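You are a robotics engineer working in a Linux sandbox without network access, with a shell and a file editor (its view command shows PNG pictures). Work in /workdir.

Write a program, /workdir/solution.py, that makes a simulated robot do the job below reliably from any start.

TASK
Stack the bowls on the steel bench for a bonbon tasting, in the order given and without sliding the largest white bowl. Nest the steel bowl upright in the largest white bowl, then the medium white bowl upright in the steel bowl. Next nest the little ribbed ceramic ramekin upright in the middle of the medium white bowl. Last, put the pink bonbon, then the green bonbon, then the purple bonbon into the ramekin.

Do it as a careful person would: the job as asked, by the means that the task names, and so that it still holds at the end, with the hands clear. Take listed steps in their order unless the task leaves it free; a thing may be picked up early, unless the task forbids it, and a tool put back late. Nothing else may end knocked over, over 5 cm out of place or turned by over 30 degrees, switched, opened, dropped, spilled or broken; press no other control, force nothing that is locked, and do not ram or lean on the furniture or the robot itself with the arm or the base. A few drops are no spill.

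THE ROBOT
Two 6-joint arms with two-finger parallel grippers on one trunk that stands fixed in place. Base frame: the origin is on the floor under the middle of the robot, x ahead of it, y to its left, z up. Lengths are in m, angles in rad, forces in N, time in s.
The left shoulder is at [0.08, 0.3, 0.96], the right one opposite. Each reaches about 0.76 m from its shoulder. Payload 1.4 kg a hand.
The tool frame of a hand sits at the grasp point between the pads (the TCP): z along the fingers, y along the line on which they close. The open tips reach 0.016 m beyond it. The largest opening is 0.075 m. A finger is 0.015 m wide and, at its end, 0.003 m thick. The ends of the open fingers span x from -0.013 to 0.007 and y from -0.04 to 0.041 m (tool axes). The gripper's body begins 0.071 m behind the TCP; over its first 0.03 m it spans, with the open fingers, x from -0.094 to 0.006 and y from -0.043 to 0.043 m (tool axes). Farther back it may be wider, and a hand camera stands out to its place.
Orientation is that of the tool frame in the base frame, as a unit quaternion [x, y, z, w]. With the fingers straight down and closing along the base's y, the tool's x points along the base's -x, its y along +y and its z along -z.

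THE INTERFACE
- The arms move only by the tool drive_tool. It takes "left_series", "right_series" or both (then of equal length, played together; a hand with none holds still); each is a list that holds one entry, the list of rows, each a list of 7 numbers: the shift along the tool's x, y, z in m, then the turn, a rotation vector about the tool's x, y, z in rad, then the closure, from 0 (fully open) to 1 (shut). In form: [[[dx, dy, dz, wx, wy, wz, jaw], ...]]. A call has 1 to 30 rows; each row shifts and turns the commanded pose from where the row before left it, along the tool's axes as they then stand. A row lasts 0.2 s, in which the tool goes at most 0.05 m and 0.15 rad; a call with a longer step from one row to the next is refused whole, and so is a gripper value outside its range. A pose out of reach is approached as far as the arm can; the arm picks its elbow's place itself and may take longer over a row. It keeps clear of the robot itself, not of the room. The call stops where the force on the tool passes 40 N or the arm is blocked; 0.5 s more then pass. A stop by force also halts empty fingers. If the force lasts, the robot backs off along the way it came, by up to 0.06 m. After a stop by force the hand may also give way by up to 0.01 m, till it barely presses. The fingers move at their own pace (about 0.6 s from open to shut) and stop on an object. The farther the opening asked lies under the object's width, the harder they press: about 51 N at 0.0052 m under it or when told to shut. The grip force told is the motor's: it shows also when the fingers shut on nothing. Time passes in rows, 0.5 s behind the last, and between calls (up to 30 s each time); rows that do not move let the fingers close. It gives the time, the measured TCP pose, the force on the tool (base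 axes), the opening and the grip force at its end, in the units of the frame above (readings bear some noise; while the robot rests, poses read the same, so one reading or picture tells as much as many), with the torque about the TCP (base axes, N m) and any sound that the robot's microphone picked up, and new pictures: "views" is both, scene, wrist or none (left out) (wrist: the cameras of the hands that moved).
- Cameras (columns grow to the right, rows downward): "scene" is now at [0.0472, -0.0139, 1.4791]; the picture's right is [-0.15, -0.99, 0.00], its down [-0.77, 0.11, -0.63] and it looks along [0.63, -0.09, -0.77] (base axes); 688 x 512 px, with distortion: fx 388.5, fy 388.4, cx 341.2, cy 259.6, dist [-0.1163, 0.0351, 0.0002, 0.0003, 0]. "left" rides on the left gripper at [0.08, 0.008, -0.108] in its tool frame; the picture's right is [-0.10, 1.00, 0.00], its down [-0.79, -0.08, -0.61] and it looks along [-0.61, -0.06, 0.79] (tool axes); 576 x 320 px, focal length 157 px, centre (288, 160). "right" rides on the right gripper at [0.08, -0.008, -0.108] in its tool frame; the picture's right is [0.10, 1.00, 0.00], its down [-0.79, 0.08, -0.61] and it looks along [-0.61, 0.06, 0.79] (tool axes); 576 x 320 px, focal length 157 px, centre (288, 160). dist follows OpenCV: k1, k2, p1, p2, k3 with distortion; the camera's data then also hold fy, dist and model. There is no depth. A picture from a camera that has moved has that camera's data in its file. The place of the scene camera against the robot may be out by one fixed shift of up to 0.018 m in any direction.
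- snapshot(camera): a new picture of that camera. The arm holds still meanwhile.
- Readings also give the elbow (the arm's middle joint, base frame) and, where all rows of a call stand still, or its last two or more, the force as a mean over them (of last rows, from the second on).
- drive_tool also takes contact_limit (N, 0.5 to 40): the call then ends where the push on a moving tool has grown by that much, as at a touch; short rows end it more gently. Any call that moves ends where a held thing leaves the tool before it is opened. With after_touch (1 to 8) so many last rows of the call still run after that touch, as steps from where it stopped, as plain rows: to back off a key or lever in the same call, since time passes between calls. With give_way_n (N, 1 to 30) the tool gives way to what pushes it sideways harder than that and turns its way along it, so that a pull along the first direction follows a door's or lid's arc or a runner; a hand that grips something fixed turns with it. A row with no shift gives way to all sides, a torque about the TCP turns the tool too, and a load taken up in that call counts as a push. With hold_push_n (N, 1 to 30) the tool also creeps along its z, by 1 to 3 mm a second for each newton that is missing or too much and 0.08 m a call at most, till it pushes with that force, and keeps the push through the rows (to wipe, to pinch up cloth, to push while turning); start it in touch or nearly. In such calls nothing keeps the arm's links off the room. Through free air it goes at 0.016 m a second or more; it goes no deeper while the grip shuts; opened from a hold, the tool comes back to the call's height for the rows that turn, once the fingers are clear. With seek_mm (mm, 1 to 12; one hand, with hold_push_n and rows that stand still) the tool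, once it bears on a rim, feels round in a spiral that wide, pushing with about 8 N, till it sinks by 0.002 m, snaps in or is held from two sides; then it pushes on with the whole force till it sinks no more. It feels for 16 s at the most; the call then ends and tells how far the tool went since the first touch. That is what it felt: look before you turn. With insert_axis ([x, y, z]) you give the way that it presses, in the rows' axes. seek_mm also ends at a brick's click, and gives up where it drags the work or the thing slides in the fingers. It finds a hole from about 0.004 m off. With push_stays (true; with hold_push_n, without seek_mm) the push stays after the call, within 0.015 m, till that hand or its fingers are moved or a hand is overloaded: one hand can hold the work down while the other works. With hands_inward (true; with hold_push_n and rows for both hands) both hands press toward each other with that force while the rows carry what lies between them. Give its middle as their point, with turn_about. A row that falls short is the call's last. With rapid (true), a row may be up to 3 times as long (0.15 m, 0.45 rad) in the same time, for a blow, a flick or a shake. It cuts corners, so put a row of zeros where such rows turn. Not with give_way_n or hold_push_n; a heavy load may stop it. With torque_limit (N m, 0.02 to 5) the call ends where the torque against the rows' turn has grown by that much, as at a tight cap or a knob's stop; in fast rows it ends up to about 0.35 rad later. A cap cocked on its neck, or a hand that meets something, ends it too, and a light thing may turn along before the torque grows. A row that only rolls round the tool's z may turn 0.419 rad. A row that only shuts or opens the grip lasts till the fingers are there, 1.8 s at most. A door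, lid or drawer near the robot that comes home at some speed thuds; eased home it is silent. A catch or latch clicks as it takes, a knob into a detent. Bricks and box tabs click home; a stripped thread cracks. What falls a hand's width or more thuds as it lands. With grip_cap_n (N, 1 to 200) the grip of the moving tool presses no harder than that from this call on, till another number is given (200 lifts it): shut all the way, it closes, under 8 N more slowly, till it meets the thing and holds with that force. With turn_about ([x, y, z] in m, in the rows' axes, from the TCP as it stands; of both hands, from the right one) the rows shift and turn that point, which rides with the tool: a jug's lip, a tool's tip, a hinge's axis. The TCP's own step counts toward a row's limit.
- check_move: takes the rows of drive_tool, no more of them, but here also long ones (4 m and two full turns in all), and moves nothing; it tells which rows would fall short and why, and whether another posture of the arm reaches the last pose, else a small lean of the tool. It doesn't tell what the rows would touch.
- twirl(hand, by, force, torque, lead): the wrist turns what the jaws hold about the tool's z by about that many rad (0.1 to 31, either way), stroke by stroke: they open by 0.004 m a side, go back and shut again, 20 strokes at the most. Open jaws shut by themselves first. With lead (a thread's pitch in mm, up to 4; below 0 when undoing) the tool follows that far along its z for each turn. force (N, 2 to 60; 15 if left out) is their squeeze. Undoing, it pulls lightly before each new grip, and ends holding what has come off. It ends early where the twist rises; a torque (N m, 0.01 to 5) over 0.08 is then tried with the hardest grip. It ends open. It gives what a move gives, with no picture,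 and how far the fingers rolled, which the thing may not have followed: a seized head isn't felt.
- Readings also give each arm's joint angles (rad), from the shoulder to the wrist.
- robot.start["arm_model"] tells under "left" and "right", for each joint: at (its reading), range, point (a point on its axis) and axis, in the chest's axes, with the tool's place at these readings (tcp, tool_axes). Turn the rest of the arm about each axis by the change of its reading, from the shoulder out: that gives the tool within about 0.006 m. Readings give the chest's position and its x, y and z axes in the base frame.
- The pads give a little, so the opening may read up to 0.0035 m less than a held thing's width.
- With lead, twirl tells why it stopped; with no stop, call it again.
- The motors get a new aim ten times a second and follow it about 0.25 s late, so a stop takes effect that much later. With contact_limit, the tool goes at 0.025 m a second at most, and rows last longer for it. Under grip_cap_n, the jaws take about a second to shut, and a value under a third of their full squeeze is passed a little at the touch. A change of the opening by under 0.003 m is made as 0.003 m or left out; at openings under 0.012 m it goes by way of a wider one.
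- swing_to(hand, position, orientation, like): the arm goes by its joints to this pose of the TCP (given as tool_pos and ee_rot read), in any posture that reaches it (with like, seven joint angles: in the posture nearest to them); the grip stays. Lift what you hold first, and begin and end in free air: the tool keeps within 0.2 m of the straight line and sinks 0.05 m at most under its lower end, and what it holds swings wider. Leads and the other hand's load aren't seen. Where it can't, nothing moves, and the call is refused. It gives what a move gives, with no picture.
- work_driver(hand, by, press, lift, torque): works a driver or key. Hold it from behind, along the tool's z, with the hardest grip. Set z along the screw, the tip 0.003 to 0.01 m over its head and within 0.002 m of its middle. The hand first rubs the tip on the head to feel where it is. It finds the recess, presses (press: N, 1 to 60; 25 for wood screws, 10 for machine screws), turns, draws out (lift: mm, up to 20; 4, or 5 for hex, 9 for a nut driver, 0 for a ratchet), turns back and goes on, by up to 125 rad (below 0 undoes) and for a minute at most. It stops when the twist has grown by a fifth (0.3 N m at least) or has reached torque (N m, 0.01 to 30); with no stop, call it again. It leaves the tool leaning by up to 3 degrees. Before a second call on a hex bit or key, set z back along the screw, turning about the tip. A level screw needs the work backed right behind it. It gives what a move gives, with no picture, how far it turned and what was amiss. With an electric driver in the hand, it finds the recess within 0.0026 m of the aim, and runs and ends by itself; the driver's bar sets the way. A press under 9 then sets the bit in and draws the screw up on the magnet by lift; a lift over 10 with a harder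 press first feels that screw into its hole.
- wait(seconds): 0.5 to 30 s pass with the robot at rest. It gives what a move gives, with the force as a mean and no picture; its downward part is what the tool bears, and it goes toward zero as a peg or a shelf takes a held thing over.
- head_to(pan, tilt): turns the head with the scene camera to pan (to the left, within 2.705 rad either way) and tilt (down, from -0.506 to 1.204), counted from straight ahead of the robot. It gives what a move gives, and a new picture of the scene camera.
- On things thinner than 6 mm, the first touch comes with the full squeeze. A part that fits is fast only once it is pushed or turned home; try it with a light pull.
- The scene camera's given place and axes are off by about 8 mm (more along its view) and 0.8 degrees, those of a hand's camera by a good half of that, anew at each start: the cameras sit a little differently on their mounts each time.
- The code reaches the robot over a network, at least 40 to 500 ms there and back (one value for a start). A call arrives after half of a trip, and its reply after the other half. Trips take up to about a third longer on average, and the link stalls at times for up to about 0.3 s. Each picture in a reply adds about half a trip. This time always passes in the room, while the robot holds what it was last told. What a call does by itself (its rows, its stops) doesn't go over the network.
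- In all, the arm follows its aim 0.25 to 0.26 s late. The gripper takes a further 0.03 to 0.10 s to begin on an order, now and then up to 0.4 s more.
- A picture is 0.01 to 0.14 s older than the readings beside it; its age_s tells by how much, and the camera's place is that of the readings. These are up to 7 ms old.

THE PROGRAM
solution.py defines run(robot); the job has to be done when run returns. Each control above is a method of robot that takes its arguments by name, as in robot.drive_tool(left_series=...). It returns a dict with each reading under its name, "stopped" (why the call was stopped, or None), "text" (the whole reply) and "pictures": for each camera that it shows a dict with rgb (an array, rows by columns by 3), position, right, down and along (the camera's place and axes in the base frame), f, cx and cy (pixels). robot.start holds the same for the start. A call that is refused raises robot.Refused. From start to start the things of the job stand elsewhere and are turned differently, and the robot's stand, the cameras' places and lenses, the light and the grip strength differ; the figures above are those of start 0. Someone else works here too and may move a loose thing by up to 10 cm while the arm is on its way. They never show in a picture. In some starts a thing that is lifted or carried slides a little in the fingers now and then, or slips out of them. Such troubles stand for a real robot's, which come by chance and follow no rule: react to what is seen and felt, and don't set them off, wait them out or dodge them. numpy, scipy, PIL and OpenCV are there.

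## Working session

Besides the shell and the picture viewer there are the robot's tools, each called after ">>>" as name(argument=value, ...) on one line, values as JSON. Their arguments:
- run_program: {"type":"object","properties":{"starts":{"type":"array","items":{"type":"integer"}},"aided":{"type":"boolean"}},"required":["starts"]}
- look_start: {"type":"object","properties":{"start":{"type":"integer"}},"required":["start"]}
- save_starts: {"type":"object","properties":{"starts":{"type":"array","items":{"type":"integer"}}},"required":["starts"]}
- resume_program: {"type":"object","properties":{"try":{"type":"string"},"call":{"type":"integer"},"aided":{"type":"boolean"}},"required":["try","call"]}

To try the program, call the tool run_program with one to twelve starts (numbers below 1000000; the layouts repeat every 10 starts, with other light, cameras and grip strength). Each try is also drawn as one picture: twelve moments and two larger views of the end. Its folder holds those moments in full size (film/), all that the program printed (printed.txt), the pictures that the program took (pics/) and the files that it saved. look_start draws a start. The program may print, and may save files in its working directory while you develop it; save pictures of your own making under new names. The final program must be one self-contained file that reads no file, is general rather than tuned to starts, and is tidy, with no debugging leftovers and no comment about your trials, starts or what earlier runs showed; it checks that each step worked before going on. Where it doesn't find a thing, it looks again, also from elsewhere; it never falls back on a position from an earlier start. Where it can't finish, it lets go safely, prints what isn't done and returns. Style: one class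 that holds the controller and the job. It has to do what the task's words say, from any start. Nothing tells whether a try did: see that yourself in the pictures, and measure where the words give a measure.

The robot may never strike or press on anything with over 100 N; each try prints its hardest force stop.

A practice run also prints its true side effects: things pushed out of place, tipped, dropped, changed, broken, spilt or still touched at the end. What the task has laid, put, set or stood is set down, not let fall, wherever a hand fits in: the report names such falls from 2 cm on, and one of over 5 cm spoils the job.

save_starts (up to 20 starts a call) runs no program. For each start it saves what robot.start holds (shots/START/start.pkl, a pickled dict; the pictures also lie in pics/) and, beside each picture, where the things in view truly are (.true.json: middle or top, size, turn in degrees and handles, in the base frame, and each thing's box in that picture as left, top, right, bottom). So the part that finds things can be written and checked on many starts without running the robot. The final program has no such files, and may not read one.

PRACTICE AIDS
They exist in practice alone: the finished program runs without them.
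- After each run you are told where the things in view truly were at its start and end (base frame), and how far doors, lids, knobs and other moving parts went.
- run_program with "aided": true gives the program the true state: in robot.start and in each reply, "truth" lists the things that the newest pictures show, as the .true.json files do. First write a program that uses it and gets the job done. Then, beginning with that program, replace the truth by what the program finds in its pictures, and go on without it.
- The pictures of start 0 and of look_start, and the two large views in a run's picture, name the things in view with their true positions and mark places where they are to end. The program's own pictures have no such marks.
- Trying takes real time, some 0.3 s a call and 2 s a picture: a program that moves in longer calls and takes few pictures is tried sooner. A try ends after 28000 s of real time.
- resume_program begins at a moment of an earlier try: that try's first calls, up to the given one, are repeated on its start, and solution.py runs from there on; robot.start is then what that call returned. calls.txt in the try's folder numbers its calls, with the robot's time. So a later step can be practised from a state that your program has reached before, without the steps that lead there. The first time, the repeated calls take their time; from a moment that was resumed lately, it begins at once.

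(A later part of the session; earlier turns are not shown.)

```bash
cd /workdir/dev; sed -n 480,530p src/c_act.py; cat src/b_see.py
```

```text
                self.park(hand)

    def attempt(self, action):
        """Runs an action and tells whether it went through."""
        try:
            action()
        except (RuntimeError, self.robot.Refused) as setback:
            print(setback)
            return False
        return True

    def go_on(self):
        """Looks the bench over with the hands clear, then works through the steps that are left."""
        self.withdraw()
        self.survey()
        self.checked = not self.steps_left()
        while self.steps_left() and self.tries[self.steps_left()[0]] < TRIES:
            name = self.steps_left()[0]
            self.tries[name] += 3 if self.missing([name, STEPS[name]]) else 1
            self.advance(name)

    def let_all_go(self):
        self.withdraw()
        for hand in filter(self.held, SIDE):
            self.put_down(hand)
        self.withdraw()

    def work(self):
        self.attempt(self.clear_view)
        for _ in range(30):
            if self.attempt(self.go_on) and (self.checked or self.steps_left()):
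                break
        for _ in range(4):
            if self.attempt(self.let_all_go):
                break
        for name in self.steps_left():
            print(f'Not done: the {name} is not in the {STEPS[name]}.')


def run(robot):
    BowlStacker(robot).work()


class BowlStacker:
    """Holds what is known of the robot and the bench, drives the arms and does the job.

    A step that does not go as planned raises RuntimeError; the job then looks anew and goes on from what it finds.
    """

    def __init__(self, robot):
        self.robot = robot
        names = ['scene', *SHAPES] + [hand + part for hand in SIDE for part in ('', ' joints', ' camera')]
        self.slot = {name: slice(6 * i, 6 * i + 6) for i, name in enumerate(names)}
        self.state = np.zeros(6 * len(names))
        self.covariance = np.zeros((len(self.state),) * 2)
        self.frames, self.strays, self.footprints = {}, [], []
        self.handled, self.passed_on, self.laid = set(), set(), set()
        self.head, self.tries, self.misses, self.checked = None, Counter(), Counter(), False
        self.arms = {hand: SimpleNamespace(q=None, command=None, bias=np.zeros(6), closure=0.0, opening=WIDEST,
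                                           squeeze=0, parked=False, calibrated=False) for hand in SIDE}
        self.read(robot.start)
        self.attach('scene', None, camera_pose(robot.start['pictures']['scene']))
        self.doubt('scene', 0.009, 0.009)
        for hand in SIDE:
            tool = arm_frames(hand, self.arms[hand].q)[-1]
            self.attach(hand + ' camera', hand, inverse(tool) @ camera_pose(robot.start['pictures'][hand]))
            self.doubt(hand + ' camera', 0.005, 0.003)
            self.doubt_arm(hand)

    # What is known: each frame hangs on a parent, with a small correction that is part of the filter's state.

    def attach(self, name, parent, before, after=rigid()):
        self.frames[name] = SimpleNamespace(parent=parent, before=before, after=after)
        slot = self.slot[name]
        self.state[slot] = self.covariance[slot] = self.covariance[:, slot] = 0

    def doubt(self, name, turn, shift):
        """Adds this much uncertainty to a frame."""
        slot = self.slot[name]
        self.covariance[slot, slot] += np.diag(np.r_[turn * np.ones(3), shift * np.ones(3)] ** 2)

    def doubt_arm(self, hand):
        """The joints may be off by some degrees, but so that the TCP is off by millimetres only."""
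        self.doubt(hand + ' joints', 0.04, 0.04)
        self.doubt(hand, 0.015, 0.01)
        q = arm_joints(hand, pointing([0.55, 0.2 * SIDE[hand], 1.0], 0, 0.8))
        slope = derivative(lambda state: self.hand_pose(hand, q, state)[..., :3, 3], self.state)[1]
        self.covariance = self.solve(slope / 0.01, np.zeros(3))[1]

    def hand_pose(self, hand, q, state):
        error = state[..., self.slot[hand]]
        return arm_frames(hand, q + state[..., self.slot[hand + ' joints']])[-1] @ rigid(error[..., :3], error[..., 3:])

    def pose(self, name, state=None):
        """The true pose of a hand, a camera or a thing (at the middle of its foot)."""
        state = self.state if state is None else state
        if name is None:
            return np.eye(4)
        if name in SIDE:
            return self.hand_pose(name, self.arms[name].q, state)
        frame, error = self.frames[name], state[..., self.slot[name]]
        return self.pose(frame.parent, state) @ frame.before @ rigid(error[..., :3], error[..., 3:]) @ frame.after

    def place_of(self, name):
        return self.pose(name)[:3, 3]

    def known(self, names=SHAPES):
        return [name for name in names if name in self.frames]

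    def missing(self, names=SHAPES):
        return [name for name in names if name not in self.frames]

    def contents(self, parent):
        """The things in a bowl or a hand, or with None those on the bench."""
        return [name for name in self.known() if self.frames[name].parent == parent]

    def held(self, hand):
        return next(iter(self.contents(hand)), None)

    def carried(self, name):
        return name in SIDE or name is not None and self.carried(self.frames[name].parent)

    def forget(self, name):
        for other in self.contents(name):
            self.forget(other)
        self.frames.pop(name, None)

    def stand(self, name, place, spread=0.01):
        """Notes that a thing stands on the bench."""
        self.attach(name, None, rigid(shift=[*place[:2], BENCH]))
        self.doubt(name, 0.002, np.array([spread, spread, 0.0003]))

    def nest(self, name, bowl, offset, spread):
        """Notes that a thing lies in a bowl, about this far from its middle; a bowl may tilt about its rim's middle."""
        up = SHAPES[name].height * Z
        top = rigid(shift=self.seat(bowl) + offset * [1, 1, 0] + up)
        self.attach(name, bowl, inverse(self.pose(bowl)) @ top, rigid(shift=-up))
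        self.doubt(name, 15 * spread * (name in BOWLS), np.array([spread, spread, 0.4 * spread]))

    def seat(self, target):
        """Where a thing's foot comes to rest: the target is a bowl or a spot on the bench."""
        return self.place_of(target) + SHAPES[target].floor * Z if isinstance(target, str) else target

    def root(self):
        values, vectors = np.linalg.eigh(self.covariance)
        return vectors * np.sqrt(np.maximum(values, 0))

    def solve(self, slope, misfit):
        """The state and its covariance after measurements of unit variance."""
        root = self.root()
        scaled = slope @ root
        gain = root @ np.linalg.inv(np.eye(len(root)) + scaled.T @ scaled)
        return self.state + gain @ (scaled.T @ misfit), gain @ root.T

    def read(self, reply):
        """Takes in the readings; the arms' errors drift as they move."""
        for hand, arm in self.arms.items():
            tool = rigid(Rotation.from_quat(reply[hand + '_ee_rot']).as_rotvec(), reply[hand + '_tool_pos'])
            q = arm_joints(hand, tool)
            if arm.q is not None:
                drift = np.minimum(0.3 * np.abs(q - arm.q), 0.002) + 0.012 * np.abs(q - arm.q)
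                self.doubt(hand + ' joints', drift[:3], drift[3:])
                self.doubt(hand, 0.3 * drift.max(), 0.1 * drift.max())
            arm.q, arm.opening, arm.squeeze = q, reply[hand + '_opening'], reply[hand + '_gripper_force']

    # Fitting what is known to the pictures.

    def project(self, view, name, points, state):
        return to_pixels(view, apply(inverse(self.pose(view.camera, state)) @ self.pose(name, state), points))

    def point_at(self, view, pixel, height):
        """Where the ray through a pixel comes down to this height."""
        camera = self.pose(view.camera)
        ray = camera[:3, :3] @ to_ray(view, pixel)
        return camera[:3, 3] + ray * (height - camera[2, 3]) / min(ray[2], -1e-6)

    def robot_balls(self, state):
        """Centres and radii of balls that cover the arms."""
        balls = []
        for hand, arm in self.arms.items():
            shoulder, elbow, wrist, _, _ = arm_frames(hand, arm.q + state[self.slot[hand + ' joints']])
            tool, fingers = self.pose(hand, state), finger_points(arm.opening)
            plate = [(x, y, z) for x in np.linspace(-0.085, -0.01, 5) for y in (-0.04, 0, 0.04) for z in (-0.07, -0.09)]
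            parts = ((shoulder, np.linspace(ZERO, UPPER_ARM * Z, 8), 0.055),
                     (elbow, np.linspace(ZERO, [-0.058, 0, 0.014], 3), 0.068),
                     (elbow, np.linspace([-0.058, 0, 0.014], FOREARM * Z, 10), 0.052),
                     (wrist, np.linspace([0, 0, WRIST], [-0.075, 0, WRIST], 4), 0.045),
                     (tool, np.linspace([-0.044, 0, -0.11], -TCP, 4), 0.036),
                     (tool, np.array(plate), 0.02),
                     (tool, fingers, 0.003 - 0.08 * fingers[:, 2]),
                     (tool, camera_stalk(hand), np.r_[[0.009] * 10, 0.022]))
            balls += [np.c_[apply(frame, centres), radius * np.ones(len(centres))] for frame, centres, radius in parts]
        return np.vstack(balls)

    def in_sight(self, view, name, points, state, balls):
        """Which of a frame's points lie within the picture, with no bowl and no part of the robot in front."""
        camera, points = self.pose(view.camera, state), apply(self.pose(name, state), points)
        eye, local = camera[:3, 3], apply(inverse(camera), points)
        pixels = to_pixels(view, local)
        seen = (local[:, 2] > 0.02) & (pixels > 4).all(1) & (pixels < view.size - 5).all(1)
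        for bowl in self.known(BOWLS):
            if bowl != name:
                into_bowl = inverse(self.pose(bowl, state))
                seen &= ~behind_wall(SHAPES[bowl], apply(into_bowl, points), apply(into_bowl, eye[None])[0])
        if name not in SIDE:
            balls = balls[np.linalg.norm(balls[:, :3] - eye, axis=1) > 0.04]
            centres = balls[:, :3] - eye
            depth = unit(points - eye) @ centres.T
            covered = ((centres ** 2).sum(1) - depth ** 2 < balls[:, 3] ** 2) & (depth > 0)
            seen &= ~(covered & (depth < np.linalg.norm(points - eye, axis=1)[:, None] + 0.004)).any(1)
        return seen

    def contours(self, pairs, state):
        """The stretches of outline that should show in each view, of bowls and of a hand's own fingers."""
        found, balls = [], self.robot_balls(state)
        for view, name in pairs:
            if name in BOWLS:
                eye = (inverse(self.pose(name, state)) @ self.pose(view.camera, state))[:3, 3]
                points, tangents = outline(SHAPES[name], eye, max(4 * np.linalg.norm(eye) / view.focal[0], 0.003))
            elif view.camera == name + ' camera':
                edges = [edge + Y * self.arms[name].opening / 2 for edge in FINGER_EDGES]
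                points, tangents = sample(edges + [edge * [1, -1, 1] for edge in edges], 0.003)
            else:
                continue
            seen = self.in_sight(view, name, points, state, balls)
            if seen.sum() >= 11:
                points, tangents = points[seen], tangents[seen]
                pixels, ahead = (self.project(view, name, at, state) for at in (points, points + tangents * MM))
                found.append(SimpleNamespace(view=view, name=name, share=seen.mean(), points=points, pixels=pixels,
                                             normals=unit(ahead - pixels)[:, ::-1] * [1, -1]))
        return found

    def normal_slope(self, contour, state):
        """How a contour's pixels move along their normals as the state changes."""
        slope = derivative(partial(self.project, contour.view, contour.name, contour.points), state)[1]
        return np.einsum('nc,nck->nk', contour.normals, slope)

    def patches_in(self, bowl, view, name):
        """The patches of a bonbon's colour that show within a bowl's rim."""
        foot, thing = self.place_of(bowl), SHAPES[bowl]
        return [blob for blob in view.blobs[name] if blob.area > 20 and thing.radius - thing.wall
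                > np.linalg.norm((self.point_at(view, blob.middle, foot[2] + thing.height) - foot)[:2])]

    def sightings(self, pairs, state):
        """For each bonbon that should show, how far off the patch of its colour lies, if there is one nearby."""
        found, balls = [], self.robot_balls(state)
        for view, name in pairs:
            if name not in BONBONS:
                continue
            points = skin(SHAPES[name])
            seen = self.in_sight(view, name, points, state, balls)
            if seen.mean() < 0.25:
                continue
            pixels, slope = derivative(partial(self.project, view, name, points), state)
            (middle, area), whole = patch(pixels[seen]), patch(pixels)[1]
            if area < max(0.35 * whole, 25):
                continue
            sighting = SimpleNamespace(view=view, name=name, share=seen.mean() ** 2, slope=slope[seen].mean(0),
                                       misfit=None)
            for blob in sorted(view.blobs[name], key=lambda blob: blob.area):
                if 0.45 * area < blob.area < 1.7 * whole and np.linalg.norm(blob.middle - middle) < 2 + whole ** 0.5:
                    sighting.misfit = blob.middle - middle
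                    sighting.noise = 0.4 + whole ** 0.5 * (0.03 + 0.25 * (1 - min(area, blob.area) / whole))
            found.append(sighting)
        return found

    def search(self, pairs):
        """The likely state whose outlines lie best on the pictures' edges, found by annealed sampling."""
        contours, root = self.contours(pairs, self.state), self.root()
        if not contours:
            return self.state
        slope = np.vstack([self.normal_slope(contour, self.state) for contour in contours]) @ root
        _, pixels, directions = np.linalg.svd(slope / 10, full_matrices=False)
        directions, pixels = directions[pixels > 0.7], pixels[pixels > 0.7]
        if not len(pixels):
            return self.state
        random = np.random.default_rng(0)
        draws = random.normal(size=(3000 if pixels[0] > 6 else 600, len(pixels))) * 1.2
        draws[0] = 0
        for blur in np.geomspace(np.clip(pixels[0] / 3, 2, 6), 1.2, 12 if pixels[0] > 6 else 6):
            states = self.state + draws @ directions @ root.T
            score = -0.5 * (draws ** 2).sum(1)
            for contour in contours:
                at = self.project(contour.view, contour.name, contour.points[::2], states)
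                gap = edge_distance(contour.view, at, contour.normals[::2])
                score += (1 / (1 + (gap / blur) ** 2)).sum(1)
            best = draws[np.argsort(-score)[:40]]
            jitter = np.minimum(blur / pixels, 0.6) * random.uniform(0.2, 1.5, (800, 1))
            draws = np.vstack([best, np.repeat(best, 20, axis=0) + random.normal(size=jitter.shape) * jitter])
        return self.state + best[0] @ directions @ root.T

    def refine(self, pairs, state):
        """Pulls the outlines onto the nearest edges and the bonbons onto their patches: the state and its covariance."""
        for reach in 4, 3, 2.5, 2.5:
            slopes, misfits = [np.zeros((1, len(state)))], [np.zeros(1)]
            for contour in self.contours(pairs, state):
                offset, clarity = nearest_edges(contour.view, contour.pixels, contour.normals, reach)
                weight = np.sqrt(clarity / (1 + (3 * offset / reach) ** 2) / (1 + len(offset) / 25)) / 0.5
                slopes.append(self.normal_slope(contour, state) * weight[:, None])
                misfits.append(offset * weight)
            sightings = [sighting for sighting in self.sightings(pairs, state) if sighting.misfit is not None]
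            slopes += [sighting.slope / sighting.noise for sighting in sightings]
            misfits += [sighting.misfit / sighting.noise for sighting in sightings]
            slope = np.vstack(slopes)
            state, covariance = self.solve(slope, np.concatenate(misfits) + slope @ (state - self.state))
        return state, covariance

    def marks(self, pairs, state):
        """For each thing in each view: the share of it that is in sight, the part of that which the picture bears
        out, and how far that is beyond chance."""
        contours = self.contours(pairs, state)
        for mark in contours:
            mark.support = (edge_distance(mark.view, mark.pixels, mark.normals) < 1.2).mean()
            mark.weight = (mark.support - 0.3) * len(mark.pixels) ** 0.5
        sightings = self.sightings(pairs, state)
        for mark in sightings:
            mark.support = float(mark.misfit is not None and np.linalg.norm(mark.misfit) < 3 * mark.noise)
            mark.weight = 3 * mark.support
        return contours + sightings

    def fit(self, views, names):
        """Updates the state from the things that are about where they were expected. Gives for each thing the
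        cameras that saw it, how well it fits, whether a camera missed it, and whether it is clearly not there."""
        pairs, absent = [(view, name) for view in views for name in names], set()
        while True:
            state, covariance = self.refine(pairs, self.search(pairs))
            marks = self.marks(pairs, state)
            worst = min(marks, key=lambda mark: mark.support, default=None)
            if worst is None or worst.support >= 0.45:
                break
            pairs = [(view, name) for view, name in pairs if view is not worst.view or name != worst.name]
            if worst.support < 0.35 and worst.share > 0.5:
                absent.add(worst.name)
        self.state, self.covariance = state, covariance
        verdicts = {}
        for name in self.known(names):
            own, parent = [mark for mark in marks if mark.name == name and mark.weight > 1.4], self.frames[name].parent
            cameras = {mark.view.camera for mark in own}
            if name in BONBONS and parent in BOWLS:
                cameras |= {view.camera for view in views if self.patches_in(parent, view, name)}
            verdicts[name] = SimpleNamespace(cameras=cameras, missed=name in absent, gone=name in absent and not cameras,
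                                             support=max([mark.support for mark in own], default=0),
                                             weight=sum(mark.weight for mark in own))
        return verdicts

    def update(self, views, hands=()):
        """Fits all that is known to the views. A bowl in a bowl or a hand may have shifted there and gets a wider
        search if it fits badly."""
        for name in self.known():
            held = self.frames[name].parent in SIDE
            self.doubt(name, 0.015 * (held and name in BOWLS), 0.0015 if held else np.array([0.0005, 0.0005, 0]))
        verdicts = self.fit(views, self.known() + list(hands))
        for name in self.known(BOWLS):
            parent = self.frames[name].parent
            if parent in BOWLS and verdicts[name].gone or parent in SIDE and verdicts[name].support < 0.7:
                before = self.state.copy(), self.covariance.copy()
                self.doubt(name, 0.15, 0.008)
                wider = self.fit(views, self.known())
                if wider[name].weight > verdicts[name].weight + 0.8:
                    verdicts = wider
                else:
                    self.state, self.covariance = before
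        return verdicts

    def forget_gone(self, verdicts, names):
        for name in names:
            if name in self.frames and verdicts[name].gone and not self.carried(name):
                self.forget(name)

    # Finding things.

    def gap_around(self, points, name):
        """How far a thing that stood at these points would be from the other things on the bench."""
        gaps = [np.linalg.norm(points[..., :2] - self.place_of(other)[:2], axis=-1) - SHAPES[other].radius
                for other in self.contents(None) if other != name]
        return np.min(gaps + [np.ones(points.shape[:-1])], axis=0) - SHAPES[name].radius

    def try_bowl(self, views, name, guesses):
        """Keeps the guess at which a bowl's whole outline fits best, if it fits well."""
        pairs, results = [(view, name) for view in views], []
        for guess in guesses:
            guess()
            state, covariance = self.refine(pairs, self.search(pairs))
            weight = sum(mark.weight for mark in self.marks(pairs, state) if mark.support > 0.55)
            results.append((weight, self.frames.pop(name), state, covariance))
        best = max(results, key=lambda result: result[0], default=[0])
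        if best[0] > 2.3 * len(views):
            _, self.frames[name], self.state, self.covariance = best

    def likely_places(self, view, name):
        """The free places on the bench at which a bowl's rim would lie best on the picture's edges."""
        thing = SHAPES[name]
        grid = np.stack(np.meshgrid(np.arange(0.4, 0.85, 0.004), np.arange(-0.8, 0.8, 0.004), [BENCH]), -1)[:, :, 0]
        free = within_reach(grid) & (self.gap_around(grid, name) > -0.035)
        rims = grid[free][:, None] + ring(thing.radius - thing.wall / 2, thing.height, circle(40))
        pixels = to_pixels(view, apply(inverse(self.pose(view.camera)), rims))
        normals = (np.roll(pixels, 1, axis=1) - np.roll(pixels, -1, axis=1))[..., ::-1] * [1, -1]
        score = np.zeros(free.shape)
        score[free] = (1 / (1 + (edge_distance(view, pixels, normals) / 1.5) ** 2)).mean(1)
        peaks = (score == maximum_filter(score, 7)) & free
        return grid[peaks][np.argsort(-score[peaks])[:4]]

    def small_on_bench(self, view, patches):
        """The places of those patches that have a bonbon's size if they lie on the bench."""
        for blob in patches:
            place = self.point_at(view, blob.middle, BENCH + 0.008)
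            depth = apply(inverse(self.pose(view.camera)), place[None])[0, 2]
            if within_reach(place) and 0.018 < np.sqrt(4 * blob.area / np.pi) * depth / view.focal[0] < 0.042:
                yield place

    def find_on_bench(self, views, name):
        """Searches the last of these views for a bowl's outline or a bonbon's colour."""
        view = views[-1]
        if name in BOWLS:
            self.try_bowl([view], name, [partial(self.stand, name, place) for place in self.likely_places(view, name)])
        else:
            places = list(self.small_on_bench(view, view.blobs[name]))
            if places:
                self.stand(name, min(places, key=lambda place: place[0]))

    def find_in_bowls(self, views, name):
        """Searches the larger bowls for a thing; the last of these views is from above."""
        view = views[-1]
        if name in BOWLS:
            nests = [bowl for bowl in self.known(BOWLS[:BOWLS.index(name)]) if not self.contents(bowl)]
            return self.try_bowl(views, name, [partial(self.nest, name, bowl, ZERO, 0.01) for bowl in nests])
        for bowl in self.known(BOWLS)[::-1]:
            patches, seat, around = self.patches_in(bowl, view, name), self.seat(bowl), SHAPES[bowl]
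            if patches:
                offset = self.point_at(view, max(patches, key=lambda blob: blob.area).middle, seat[2] + 0.012) - seat
                room = around.radius - around.wall - SHAPES[name].radius
                return self.nest(name, bowl, offset * min(1, room / max(np.linalg.norm(offset[:2]), MM)), 0.005)

    def find_missing(self, views, find):
        """Searches for all that is not known. A find on the bench is dropped if another camera shows nothing there."""
        self.forget_gone(self.update(views), SHAPES)
        sought = self.missing()
        for name in sought:
            find(views, name)
        verdicts = self.update(views) if self.known(sought) else {}
        self.forget_gone(verdicts, sought)
        for name in set(sought) & set(self.contents(None)):
            if verdicts[name].missed:
                self.forget(name)
            else:
                self.footprints += list(self.place_of(name) + ring(SHAPES[name].foot, 0, circle(12)))

    def find_strays(self, view):
        """Notes the other sweets that lie in the way."""
        for place in self.small_on_bench(view, blobs(view.hsv, *STRAY_HUE)):
            if self.gap_around(place, PURPLE) > -0.01:
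                self.strays = [other for other in self.strays if np.linalg.norm(other - place) > 0.02] + [place]
```

```bash
cd /workdir/dev; cat src/d_dev.py; cat summ.py; cat t_plan.py; time python t_plan.py 0 1 2 3 4 5 6 7 8 9
```

```text
# ---- development logging ----
import pickle, time, traceback
np.set_printoptions(precision=1, suppress=True, linewidth=220, floatmode='fixed')
_make_view = make_view
_print = print
def note(*a):
    with open('dev.txt', 'a') as f: _print(*a, file=f)
print = note
def make_view(camera, picture):
    v = _make_view(camera, picture); v.picture = picture; return v
def tname(o):
    n = o['name']
    if n == 'mixing bowl': return LARGE if max(o['size']) > .19 else STEEL
    if o['centre'][0] > .78 and 'bonbon' in n: return None
    return {'weighing bowl': MEDIUM, 'ramekin': RAMEKIN, 'heart bonbon': PINK, 'pointed bonbon': GREEN, 'domed bonbon': PURPLE}.get(n)
class Proxy:
    def __init__(s, robot):
        s.r = robot; s.start = robot.start; s.Refused = robot.Refused; s.log = []; s.truth = {}; s.last = robot.start
    def __getattr__(s, name):
        def call(**kw):
            r = getattr(s.r, name)(**kw)
            s.log.append((name, kw, {k: v for k, v in r.items() if k != 'pictures'}))
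            if 'time' in r and 'left_tool_pos' in r: s.last = r
            if r.get('truth'): s.truth.update({tname(o): o for o in r['truth']})
            if r.get('stopped') or any('sound' in k or 'heard' in k for k in r): print('   !!', len(s.log), name, r.get('stopped'), {k: v for k, v in r.items() if 'sound' in k or 'heard' in k})
            return r
        return call
class Dev(BowlStacker):
    nfit = 0; tag = ''; quiet = False
    def pinch(s, hand, narrowest):
        s.quiet = True
        try: r = super().pinch(hand, narrowest)
        finally: s.quiet = False
        s.say(f'    PINCHED {r} {s.arms[hand].opening * 1e3:.1f} F {s.arms[hand].squeeze}'); return r
    def say(s, *a): note(f'[{len(s.robot.log):3d} {s.robot.last["time"]:5.0f}s]', *a)
    def marks(s, pairs, state):
        r = super().marks(pairs, state); s.sups = getattr(s, 'sups', []) + [{(m.name, m.view.camera): m.support for m in r}]; return r
    def peer(s, hand, pose, find):
        s.say('PEER', find.__name__[5:], hand); return super().peer(hand, pose, find)
    def go_on(s):
        s.say('GO ON'); return super().go_on()
    def update(s, views, hands=()):
        d = {k: v for k, v in s.__dict__.items() if k != 'robot'}; names = s.known() + list(hands)
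        pickle.dump((d, [(v.camera, v.picture) for v in views], names, s.robot.truth, s.tag), open(f'fit{s.nfit:03d}.pkl', 'wb'))
        s.sups = []; r = super().update(views, hands)
        out = ''
        for n in names:
            a = [next((f'{u[n, v.camera] * 100:.0f}' + ('' if u is s.sups[-1] else 'x') for u in s.sups[::-1] if (n, v.camera) in u), '-') for v in views]
            if set(a) != {'-'}: out += f' {n[:3]} ' + '/'.join(a) + (' GONE' if n in r and r[n].gone else '')
        T = s.robot.truth
        if LARGE in T and LARGE in s.frames:
            mid = lambda n: apply(s.pose(n), Z[None] * SHAPES[n].height / 2)[0]
            off = mid(LARGE) - T[LARGE]['centre']
            if s.tag in T and s.tag in s.frames:
                out += f' | {s.tag[:3]} err {(mid(s.tag) - T[s.tag]["centre"] - off) * 1e3} tilt {np.degrees(np.arccos(min(s.pose(s.tag)[2, 2], 1))):.0f}/{T[s.tag].get("tilt")} rel {(np.array(T[s.tag]["centre"]) - T[LARGE]["centre"]) * 1e3} lar {np.array(T[LARGE]["centre"][:2]) * 1e3}'
        s.say(f'  fit{s.nfit}' + out); s.nfit += 1
        return r
    def follow(s, hand, poses, pace, corrections):
        n = len(s.robot.log); super().follow(hand, poses, pace, corrections)
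        want = s.leaned(hand, poses[-1]); got = s.pose(hand)
        s.say(f'    move {hand[0]} to {want[:3, 3] * 1e3} miss {(got[:3, 3] - want[:3, 3]) * 1e3} {np.degrees(np.linalg.norm(difference(want, got)[0])):.1f}deg lean {np.degrees(np.linalg.norm(difference(want, poses[-1])[0])):.0f} calls {len(s.robot.log) - n} bias {(s.arms[hand].bias * 1e3).round().astype(int)}')
    def set_jaws(s, hand, opening, **o):
        p = s.place_of(hand); super().set_jaws(hand, opening, **o)
        if s.quiet and s.arms[hand].squeeze < 0.9: return
        s.say(f'    jaws {hand[0]} {opening * 1e3:.1f} -> {s.arms[hand].opening * 1e3:.1f} F {s.robot.last[hand + "_gripper_force"]} moved {(s.place_of(hand) - p) * 1e3}')
    def ease(s, hand, bias):
        p = s.place_of(hand); super().ease(hand, bias); s.say(f'    ease, moved {(s.place_of(hand) - p) * 1e3} bias {bias * 1e3}')
    def close_in(s, hand, name, grip):
        super().close_in(hand, name, grip); a = unit(grip[:3, 2] * [1, 1, 0]); m = s.place_of(hand) - (s.pose(name) @ grip)[:3, 3]
        s.say(f'    CLOSED IN along {m @ a * 1e3:.1f} side {m @ np.cross(Z, a) * 1e3:.1f} up {m[2] * 1e3:.1f}')
    def let_go(s, hand, opening):
        p = s.place_of(hand); super().let_go(hand, opening); s.say(f'    let go, moved {(s.place_of(hand) - p) * 1e3}')
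    def take(s, hand, name, grip, gape):
        s.tag = name; s.say('TAKE', hand, name, 'pitch %.0f' % np.degrees(np.arccos(-grip[2, 2])), 'gape', gape); return super().take(hand, name, grip, gape)
    def lay(s, hand, target):
        s.tag = s.held(hand); s.say('LAY', hand, s.tag, target if isinstance(target, str) else target * 1e3); return super().lay(hand, target)
    def rate_lays(s, hand, name, target, grips):
        r = super().rate_lays(hand, name, target, grips)
        if len(grips) == 1: s.say(f'  release cost {r[0][0]:.1f} at {r[1][0][:3, 3] * 1e3} tilt {np.degrees(np.arccos(min(r[1][0][2, 2], 1))):.0f}')
        return r
def run(robot):
    p = Proxy(robot); b = Dev(p); t0 = time.time()
    try: b.work()
    except Exception: print(traceback.format_exc()); _print(traceback.format_exc()[-400:])
    print('real', round(time.time() - t0), 'cpu', round(time.process_time()), 'robot', round(p.last['time']))
    pickle.dump(p.log, open('log.pkl', 'wb'))
import sys,re,glob
# summ.py RUN [starts]: the course of each try in short
for d in sorted(glob.glob(f'/workdir/runs/{int(sys.argv[1]):03d}_start*'),key=lambda d:int(d.split('start')[1])):
    s=d.split('start')[1]
    if sys.argv[2:] and s not in sys.argv[2:]: continue
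    out=f'S{s}:';lar=None;last='';fit=0
    for l in open(d+'/dev.txt'):
        l=l.rstrip();m=re.search(r'fit(\d+)',l)
        if m: fit=int(m[1])
        m=re.search(r'lar \[ *(\S+) +(\S+?) *\]',l)
        if m:
            p=(float(m[1]),float(m[2]))
            if lar and abs(p[0]-lar[0])+abs(p[1]-lar[1])>2.5: out+=f' LAR{p[0]-lar[0]:+.0f}{p[1]-lar[1]:+.0f}@f{fit}';lar=p
            lar=lar or p
        if m:=re.search(r'TAKE (.)\S+ (...).* pitch (\d+) gape (\S+)',l): out+=f' | f{fit+1} {m[2]}.{m[1]}{m[3]}'+('n' if m[4] in('0.038','0.018') else '')
        elif m:=re.search(r'(?:jaws .|PINCHED) (0.0|True|False)(?: ->)? (\S+) F (\S+)',l): out+=f' o{m[2]}'+(f'/{m[3]}' if m[1]!='0.0' else '')
        elif m:=re.search(r'LAY .* \[',l): out+=' >bench'
        elif m:=re.search(r'release cost \S+ at \[.* (\S+) *\] tilt (\d+)',l): last=f' h{float(m[1]):.0f}t{m[2]}'
        elif 'let go, moved' in l: out+=last;last=''
        elif 'PEER' in l: out+=' PEER'+l.split('PEER')[1][:9].replace(' ','')
        elif '!!' in l:
            if 'swing' not in l: out+=' !!'+l.split()[1]+(' SLIP' if 'left the tool' in l else ' '+l[-60:])
        elif not l.startswith('[') and 'left the tool' not in l: out+=' {'+l[:70].replace('Not seen where expected','unseen').replace(' bonbon','').replace('hand ','')+'}'
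    print(out)
from t_survey import *
def layout(i):
    T={}
    for j in range(i%10,40,10):
        for f in glob.glob(f'../shots/{j}/pics/*.true.json'):
            for o in json.load(open(f))['things']:
                if tname(o): T.setdefault(tname(o),o['centre'])
    return T
if __name__=='__main__':
  for i in map(int,sys.argv[1:]):
    s=pickle.load(open(f'../shots/{i}/start.pkl','rb'));T=layout(i)
    b=BowlStacker(SimpleNamespace(start=s));print('LAYOUT',i,' '.join(f'{k[:3]} {v[0]:.2f},{v[1]:.2f}' for k,v in T.items()))
    for n in T: b.stand(n,np.array(T[n]));b.footprints+=list(b.place_of(n)+ring(SHAPES[n].foot,0,circle(12)))
    for n,tg in STEPS.items():
        if n not in T: b.nest(n,tg,ZERO,0.001);continue
        while b.frames[n].parent!=tg:
            t=time.time()
            try: h,g,gape,goal=b.plan(n)
            except RuntimeError as e: print(e);b.nest(n,tg,ZERO,0.001);break
            t=time.time()-t
            P=b.pose(n)@g;ct=b.rate_takes(h,b.pose(n),g[None],gape)[0][0];b.attach(n,h,np.eye(4));c,r=b.rate_lays(h,n,goal,g[None]);r=r[0];Q=rigid(shift=b.seat(goal))@r@g
            pit=lambda P:np.degrees(np.arccos(-P[2,2]))
            print(f' {n[:6]:6} {h:5} {goal if not isinstance(goal,str) else ""} take c{ct:.1f} pitch {pit(P):.0f} g{gape*1e3:.0f} | lay c{c[0]:.1f} pitch {pit(Q):.0f} tilt {np.degrees(np.arccos(min(r[2,2],1))):.0f} off {(r[:3,3]*1e3).round(0)} {t:.1f}s')
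            if isinstance(goal,str): b.nest(n,tg,r[:3,3]*(n in BONBONS),0.001)
            else: b.stand(n,goal);b.passed_on.add(n)
LAYOUT 0 ste 0.59,-0.35 lar 0.58,-0.04 med 0.64,0.16 ram 0.61,0.35 pin 0.54,-0.20 gre 0.53,0.24 pur 0.52,0.14
 steel  right  take c0.2 pitch 50 g32 | lay c1.4 pitch 50 tilt 0 off [5. 0. 3.] 1.7s
 medium left   take c0.2 pitch 56 g32 | lay c1.8 pitch 56 tilt 0 off [0. 0. 9.] 1.7s
 rameki left   take c0.2 pitch 48 g32 | lay c1.1 pitch 48 tilt 0 off [0. 0. 3.] 1.6s
 pink b right  take c0.2 pitch 48 g46 | lay c4.3 pitch 48 tilt 0 off [ 6. 15.  3.] 4.5s
 green  left   take c0.2 pitch 48 g46 | lay c5.9 pitch 48 tilt 0 off [ 15. -15.   7.] 4.3s
 purple left   take c0.3 pitch 28 g46 | lay c18.4 pitch 41 tilt 14 off [-15.   0.  23.] 4.5s
LAYOUT 1 ste 0.71,-0.40 lar 0.69,-0.06 med 0.75,0.18 ram 0.66,0.37 pin 0.59,-0.18 gre 0.57,0.14 pur 0.63,0.13
 steel  right  take c0.2 pitch 57 g32 | lay c1.6 pitch 57 tilt 0 off [5. 0. 4.] 0.9s
 medium left   take c0.3 pitch 64 g32 | lay c3.7 pitch 67 tilt 3 off [2. 2. 8.] 0.8s
 rameki left   take c0.3 pitch 60 g32 | lay c10.6 pitch 76 tilt 16 off [ 0.  0. 19.] 0.7s
 pink b right  take c0.2 pitch 44 g46 | lay c11.6 pitch 58 tilt 14 off [ 9. 12. 17.] 2.1s
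 green  left  [0.58 0.06 0.9 ] take c0.2 pitch 44 g46 | lay c0.3 pitch 44 tilt 0 off [0. 0. 0.] 2.2s
 green  right  take c0.9 pitch 44 g46 | lay c15.8 pitch 58 tilt 14 off [18. -6. 20.] 2.1s
 purple left  [0.58 0.06 0.9 ] take c0.7 pitch 36 g46 | lay c0.5 pitch 36 tilt 0 off [0. 0. 0.] 2.9s
 purple right  take c0.9 pitch 44 g46 | lay c24.3 pitch 51 tilt 7 off [-18.  -9.  31.] 2.4s
LAYOUT 2 ste 0.69,-0.36 lar 0.64,-0.06 med 0.69,0.14 ram 0.56,0.28 pin 0.52,-0.29 gre 0.52,0.18 pur 0.53,0.07
 steel  right  take c0.2 pitch 57 g32 | lay c1.4 pitch 57 tilt 0 off [5. 0. 4.] 1.3s
 medium left   take c0.3 pitch 64 g32 | lay c2.0 pitch 64 tilt 0 off [2. 2. 4.] 1.2s
 rameki left   take c0.2 pitch 60 g32 | lay c3.1 pitch 60 tilt 0 off [ 0.  0. 11.] 1.1s
 pink b right  take c0.2 pitch 48 g46 | lay c6.7 pitch 48 tilt 0 off [ 9. 12.  7.] 3.1s
 green  left   take c0.2 pitch 40 g46 | lay c9.2 pitch 61 tilt 21 off [ 18. -12.  20.] 3.6s
 purple right  take c0.9 pitch 36 g46 | lay c15.6 pitch 43 tilt 7 off [-15.  -6.  24.] 3.7s
LAYOUT 3 ste 0.68,-0.39 lar 0.58,-0.06 med 0.64,0.16 ram 0.59,0.40 pin 0.60,-0.26 gre 0.60,0.29 pur 0.52,0.14
 steel  right  take c0.2 pitch 57 g32 | lay c1.4 pitch 57 tilt 0 off [5. 0. 4.] 1.6s
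 medium left   take c0.2 pitch 64 g32 | lay c1.9 pitch 64 tilt 0 off [2. 2. 4.] 1.5s
 rameki left   take c0.2 pitch 48 g32 | lay c1.5 pitch 48 tilt 0 off [0. 0. 3.] 1.6s
 pink b right  take c0.2 pitch 48 g46 | lay c4.1 pitch 48 tilt 0 off [ 6. 15.  3.] 4.3s
 green  left   take c0.2 pitch 48 g46 | lay c5.6 pitch 55 tilt 7 off [ 15. -15.  11.] 4.2s
 purple right  take c1.1 pitch 44 g46 | lay c11.8 pitch 34 tilt 10 off [-18.  -6.  21.] 4.6s
LAYOUT 4 ste 0.62,-0.50 lar 0.64,-0.16 med 0.67,0.12 ram 0.70,0.35 pin 0.52,-0.32 gre 0.53,0.07 pur 0.62,-0.02
 steel  right  take c0.2 pitch 50 g32 | lay c1.4 pitch 50 tilt 0 off [ 3. -3.  3.] 1.1s
 medium left   take c0.2 pitch 64 g32 | lay c5.6 pitch 70 tilt 6 off [ 2.  2. 12.] 1.1s
 rameki left  [0.63 0.09 0.9 ] take c0.2 pitch 60 g32 | lay c0.2 pitch 60 tilt 0 off [0. 0. 0.] 1.0s
 rameki right  take c0.8 pitch 60 g32 | lay c2.5 pitch 60 tilt 0 off [ 0.  0. 11.] 0.8s
 pink b right  take c0.2 pitch 48 g46 | lay c4.7 pitch 48 tilt 0 off [12. 12.  3.] 2.8s
 green  right  take c0.4 pitch 48 g46 | lay c6.9 pitch 48 tilt 0 off [ 18. -12.  15.] 2.6s
 purple right  take c1.4 pitch 48 g46 | lay c10.2 pitch 38 tilt 10 off [-15.  -3.  19.] 3.1s
LAYOUT 5 ste 0.58,-0.40 lar 0.64,-0.11 med 0.67,0.11 ram 0.68,0.28 pin 0.53,-0.27 gre 0.55,0.32 pur 0.53,0.12
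 steel  right  take c0.2 pitch 57 g32 | lay c1.4 pitch 57 tilt 0 off [5. 0. 4.] 1.2s
 medium left   take c0.2 pitch 64 g32 | lay c2.4 pitch 64 tilt 0 off [2. 2. 4.] 1.1s
 rameki left  [0.57 0.04 0.9 ] take c0.2 pitch 60 g32 | lay c0.2 pitch 60 tilt 0 off [0. 0. 0.] 1.0s
 rameki right  take c0.4 pitch 48 g32 | lay c1.0 pitch 48 tilt 0 off [0. 0. 3.] 0.8s
 pink b right  take c0.2 pitch 44 g46 | lay c6.2 pitch 50 tilt 7 off [12. 18.  7.] 2.8s
 green  left  [0.54 0.02 0.9 ] take c0.2 pitch 44 g46 | lay c0.3 pitch 44 tilt 0 off [0. 0. 0.] 3.0s
 green  right  take c0.5 pitch 44 g46 | lay c5.9 pitch 50 tilt 7 off [ 18. -12.  11.] 2.7s
 purple left  [0.54 0.02 0.9 ] take c0.3 pitch 32 g46 | lay c0.6 pitch 32 tilt 0 off [0. 0. 0.] 3.5s
 purple right  take c0.9 pitch 32 g46 | lay c11.1 pitch 39 tilt 7 off [-12.  -6.  20.] 3.3s
LAYOUT 6 ste 0.68,-0.27 lar 0.64,-0.01 med 0.67,0.21 ram 0.61,0.40 pin 0.63,-0.14 gre 0.51,0.17 pur 0.53,0.12
 steel  right  take c0.2 pitch 57 g32 | lay c1.5 pitch 57 tilt 0 off [5. 0. 4.] 1.3s
 medium left   take c0.2 pitch 60 g32 | lay c1.8 pitch 60 tilt 0 off [4. 0. 3.] 1.2s
 rameki left   take c0.2 pitch 52 g32 | lay c2.0 pitch 52 tilt 0 off [0. 0. 6.] 1.1s
 pink b right  take c0.4 pitch 48 g46 | lay c9.3 pitch 55 tilt 7 off [ 9. 15. 12.] 3.2s
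 green  left   take c0.2 pitch 48 g46 | lay c8.0 pitch 55 tilt 7 off [ 15. -15.  12.] 3.2s
 purple left   take c0.4 pitch 28 g46 | lay c23.0 pitch 49 tilt 21 off [-15.   0.  27.] 3.5s
LAYOUT 7 ste 0.71,-0.21 lar 0.69,-0.01 med 0.72,0.20 ram 0.74,0.44 pin 0.57,-0.20 pur 0.56,0.12 gre 0.59,0.37
 steel  right  take c0.2 pitch 57 g32 | lay c1.9 pitch 57 tilt 0 off [5. 0. 4.] 0.7s
 medium left   take c0.2 pitch 64 g32 | lay c2.2 pitch 64 tilt 0 off [0. 0. 9.] 0.7s
 rameki left   take c0.9 pitch 60 g32 | lay c5.6 pitch 63 tilt 3 off [ 0.  2. 14.] 0.6s
 pink b right  take c0.2 pitch 48 g46 | lay c16.7 pitch 62 tilt 14 off [15. -6. 23.] 1.9s
 green  left  [ 0.58 -0.13  0.9 ] take c0.2 pitch 44 g46 | lay c2.1 pitch 51 tilt 7 off [0. 0. 2.] 2.2s
 green  right  take c0.2 pitch 48 g46 | lay c20.6 pitch 62 tilt 14 off [ 6. 15. 24.] 2.0s
 purple left   take c0.4 pitch 32 g46 | lay c33.5 pitch 60 tilt 28 off [-15.  -6.  32.] 2.4s
LAYOUT 8 ste 0.72,-0.33 lar 0.65,-0.09 med 0.71,0.15 ram 0.68,0.34 pin 0.56,-0.25 gre 0.57,0.35 pur 0.60,0.17
 steel  right  take c0.2 pitch 57 g32 | lay c1.4 pitch 57 tilt 0 off [5. 0. 4.] 1.0s
 medium left   take c0.2 pitch 64 g32 | lay c2.3 pitch 64 tilt 0 off [2. 2. 4.] 1.0s
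 rameki left   take c0.2 pitch 60 g32 | lay c5.7 pitch 63 tilt 3 off [ 0.  2. 14.] 0.9s
 pink b right  take c0.2 pitch 48 g46 | lay c6.4 pitch 48 tilt 0 off [ 9. 12.  7.] 2.8s
 green  left  [0.58 0.06 0.9 ] take c0.2 pitch 44 g46 | lay c0.4 pitch 44 tilt 0 off [0. 0. 0.] 2.8s
 green  right  take c0.7 pitch 48 g46 | lay c7.9 pitch 54 tilt 7 off [ 18. -12.  16.] 2.6s
 purple left  [0.57 0.05 0.9 ] take c0.5 pitch 32 g46 | lay c0.7 pitch 32 tilt 0 off [0. 0. 0.] 3.4s
 purple right  take c1.0 pitch 40 g46 | lay c17.5 pitch 47 tilt 7 off [-15.  -3.  25.] 3.2s
LAYOUT 9 ste 0.65,-0.43 lar 0.64,-0.11 med 0.64,0.11 ram 0.57,0.32 pin 0.52,-0.24 gre 0.63,0.22 pur 0.52,0.08
 steel  right  take c0.2 pitch 57 g32 | lay c1.4 pitch 57 tilt 0 off [5. 0. 4.] 1.2s
 medium right  take c0.6 pitch 64 g32 | lay c1.8 pitch 64 tilt 0 off [0. 0. 9.] 1.2s
 rameki left  [0.58 0.04 0.9 ] take c0.2 pitch 56 g32 | lay c0.2 pitch 56 tilt 0 off [0. 0. 0.] 1.1s
 rameki right  take c0.4 pitch 48 g32 | lay c1.0 pitch 48 tilt 0 off [0. 0. 3.] 0.8s
 pink b right  take c0.2 pitch 44 g46 | lay c6.2 pitch 50 tilt 7 off [12. 18.  7.] 2.8s
 green  left  [0.53 0.01 0.9 ] take c0.3 pitch 44 g46 | lay c0.2 pitch 44 tilt 0 off [0. 0. 0.] 2.9s
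 green  right  take c0.5 pitch 44 g46 | lay c5.9 pitch 50 tilt 7 off [ 18. -12.  11.] 2.5s
 purple right  take c0.9 pitch 36 g46 | lay c12.4 pitch 43 tilt 7 off [-15.  -3.  24.] 3.1s
real	2m41.609s
user	2m32.616s
sys	0m5.782s
```

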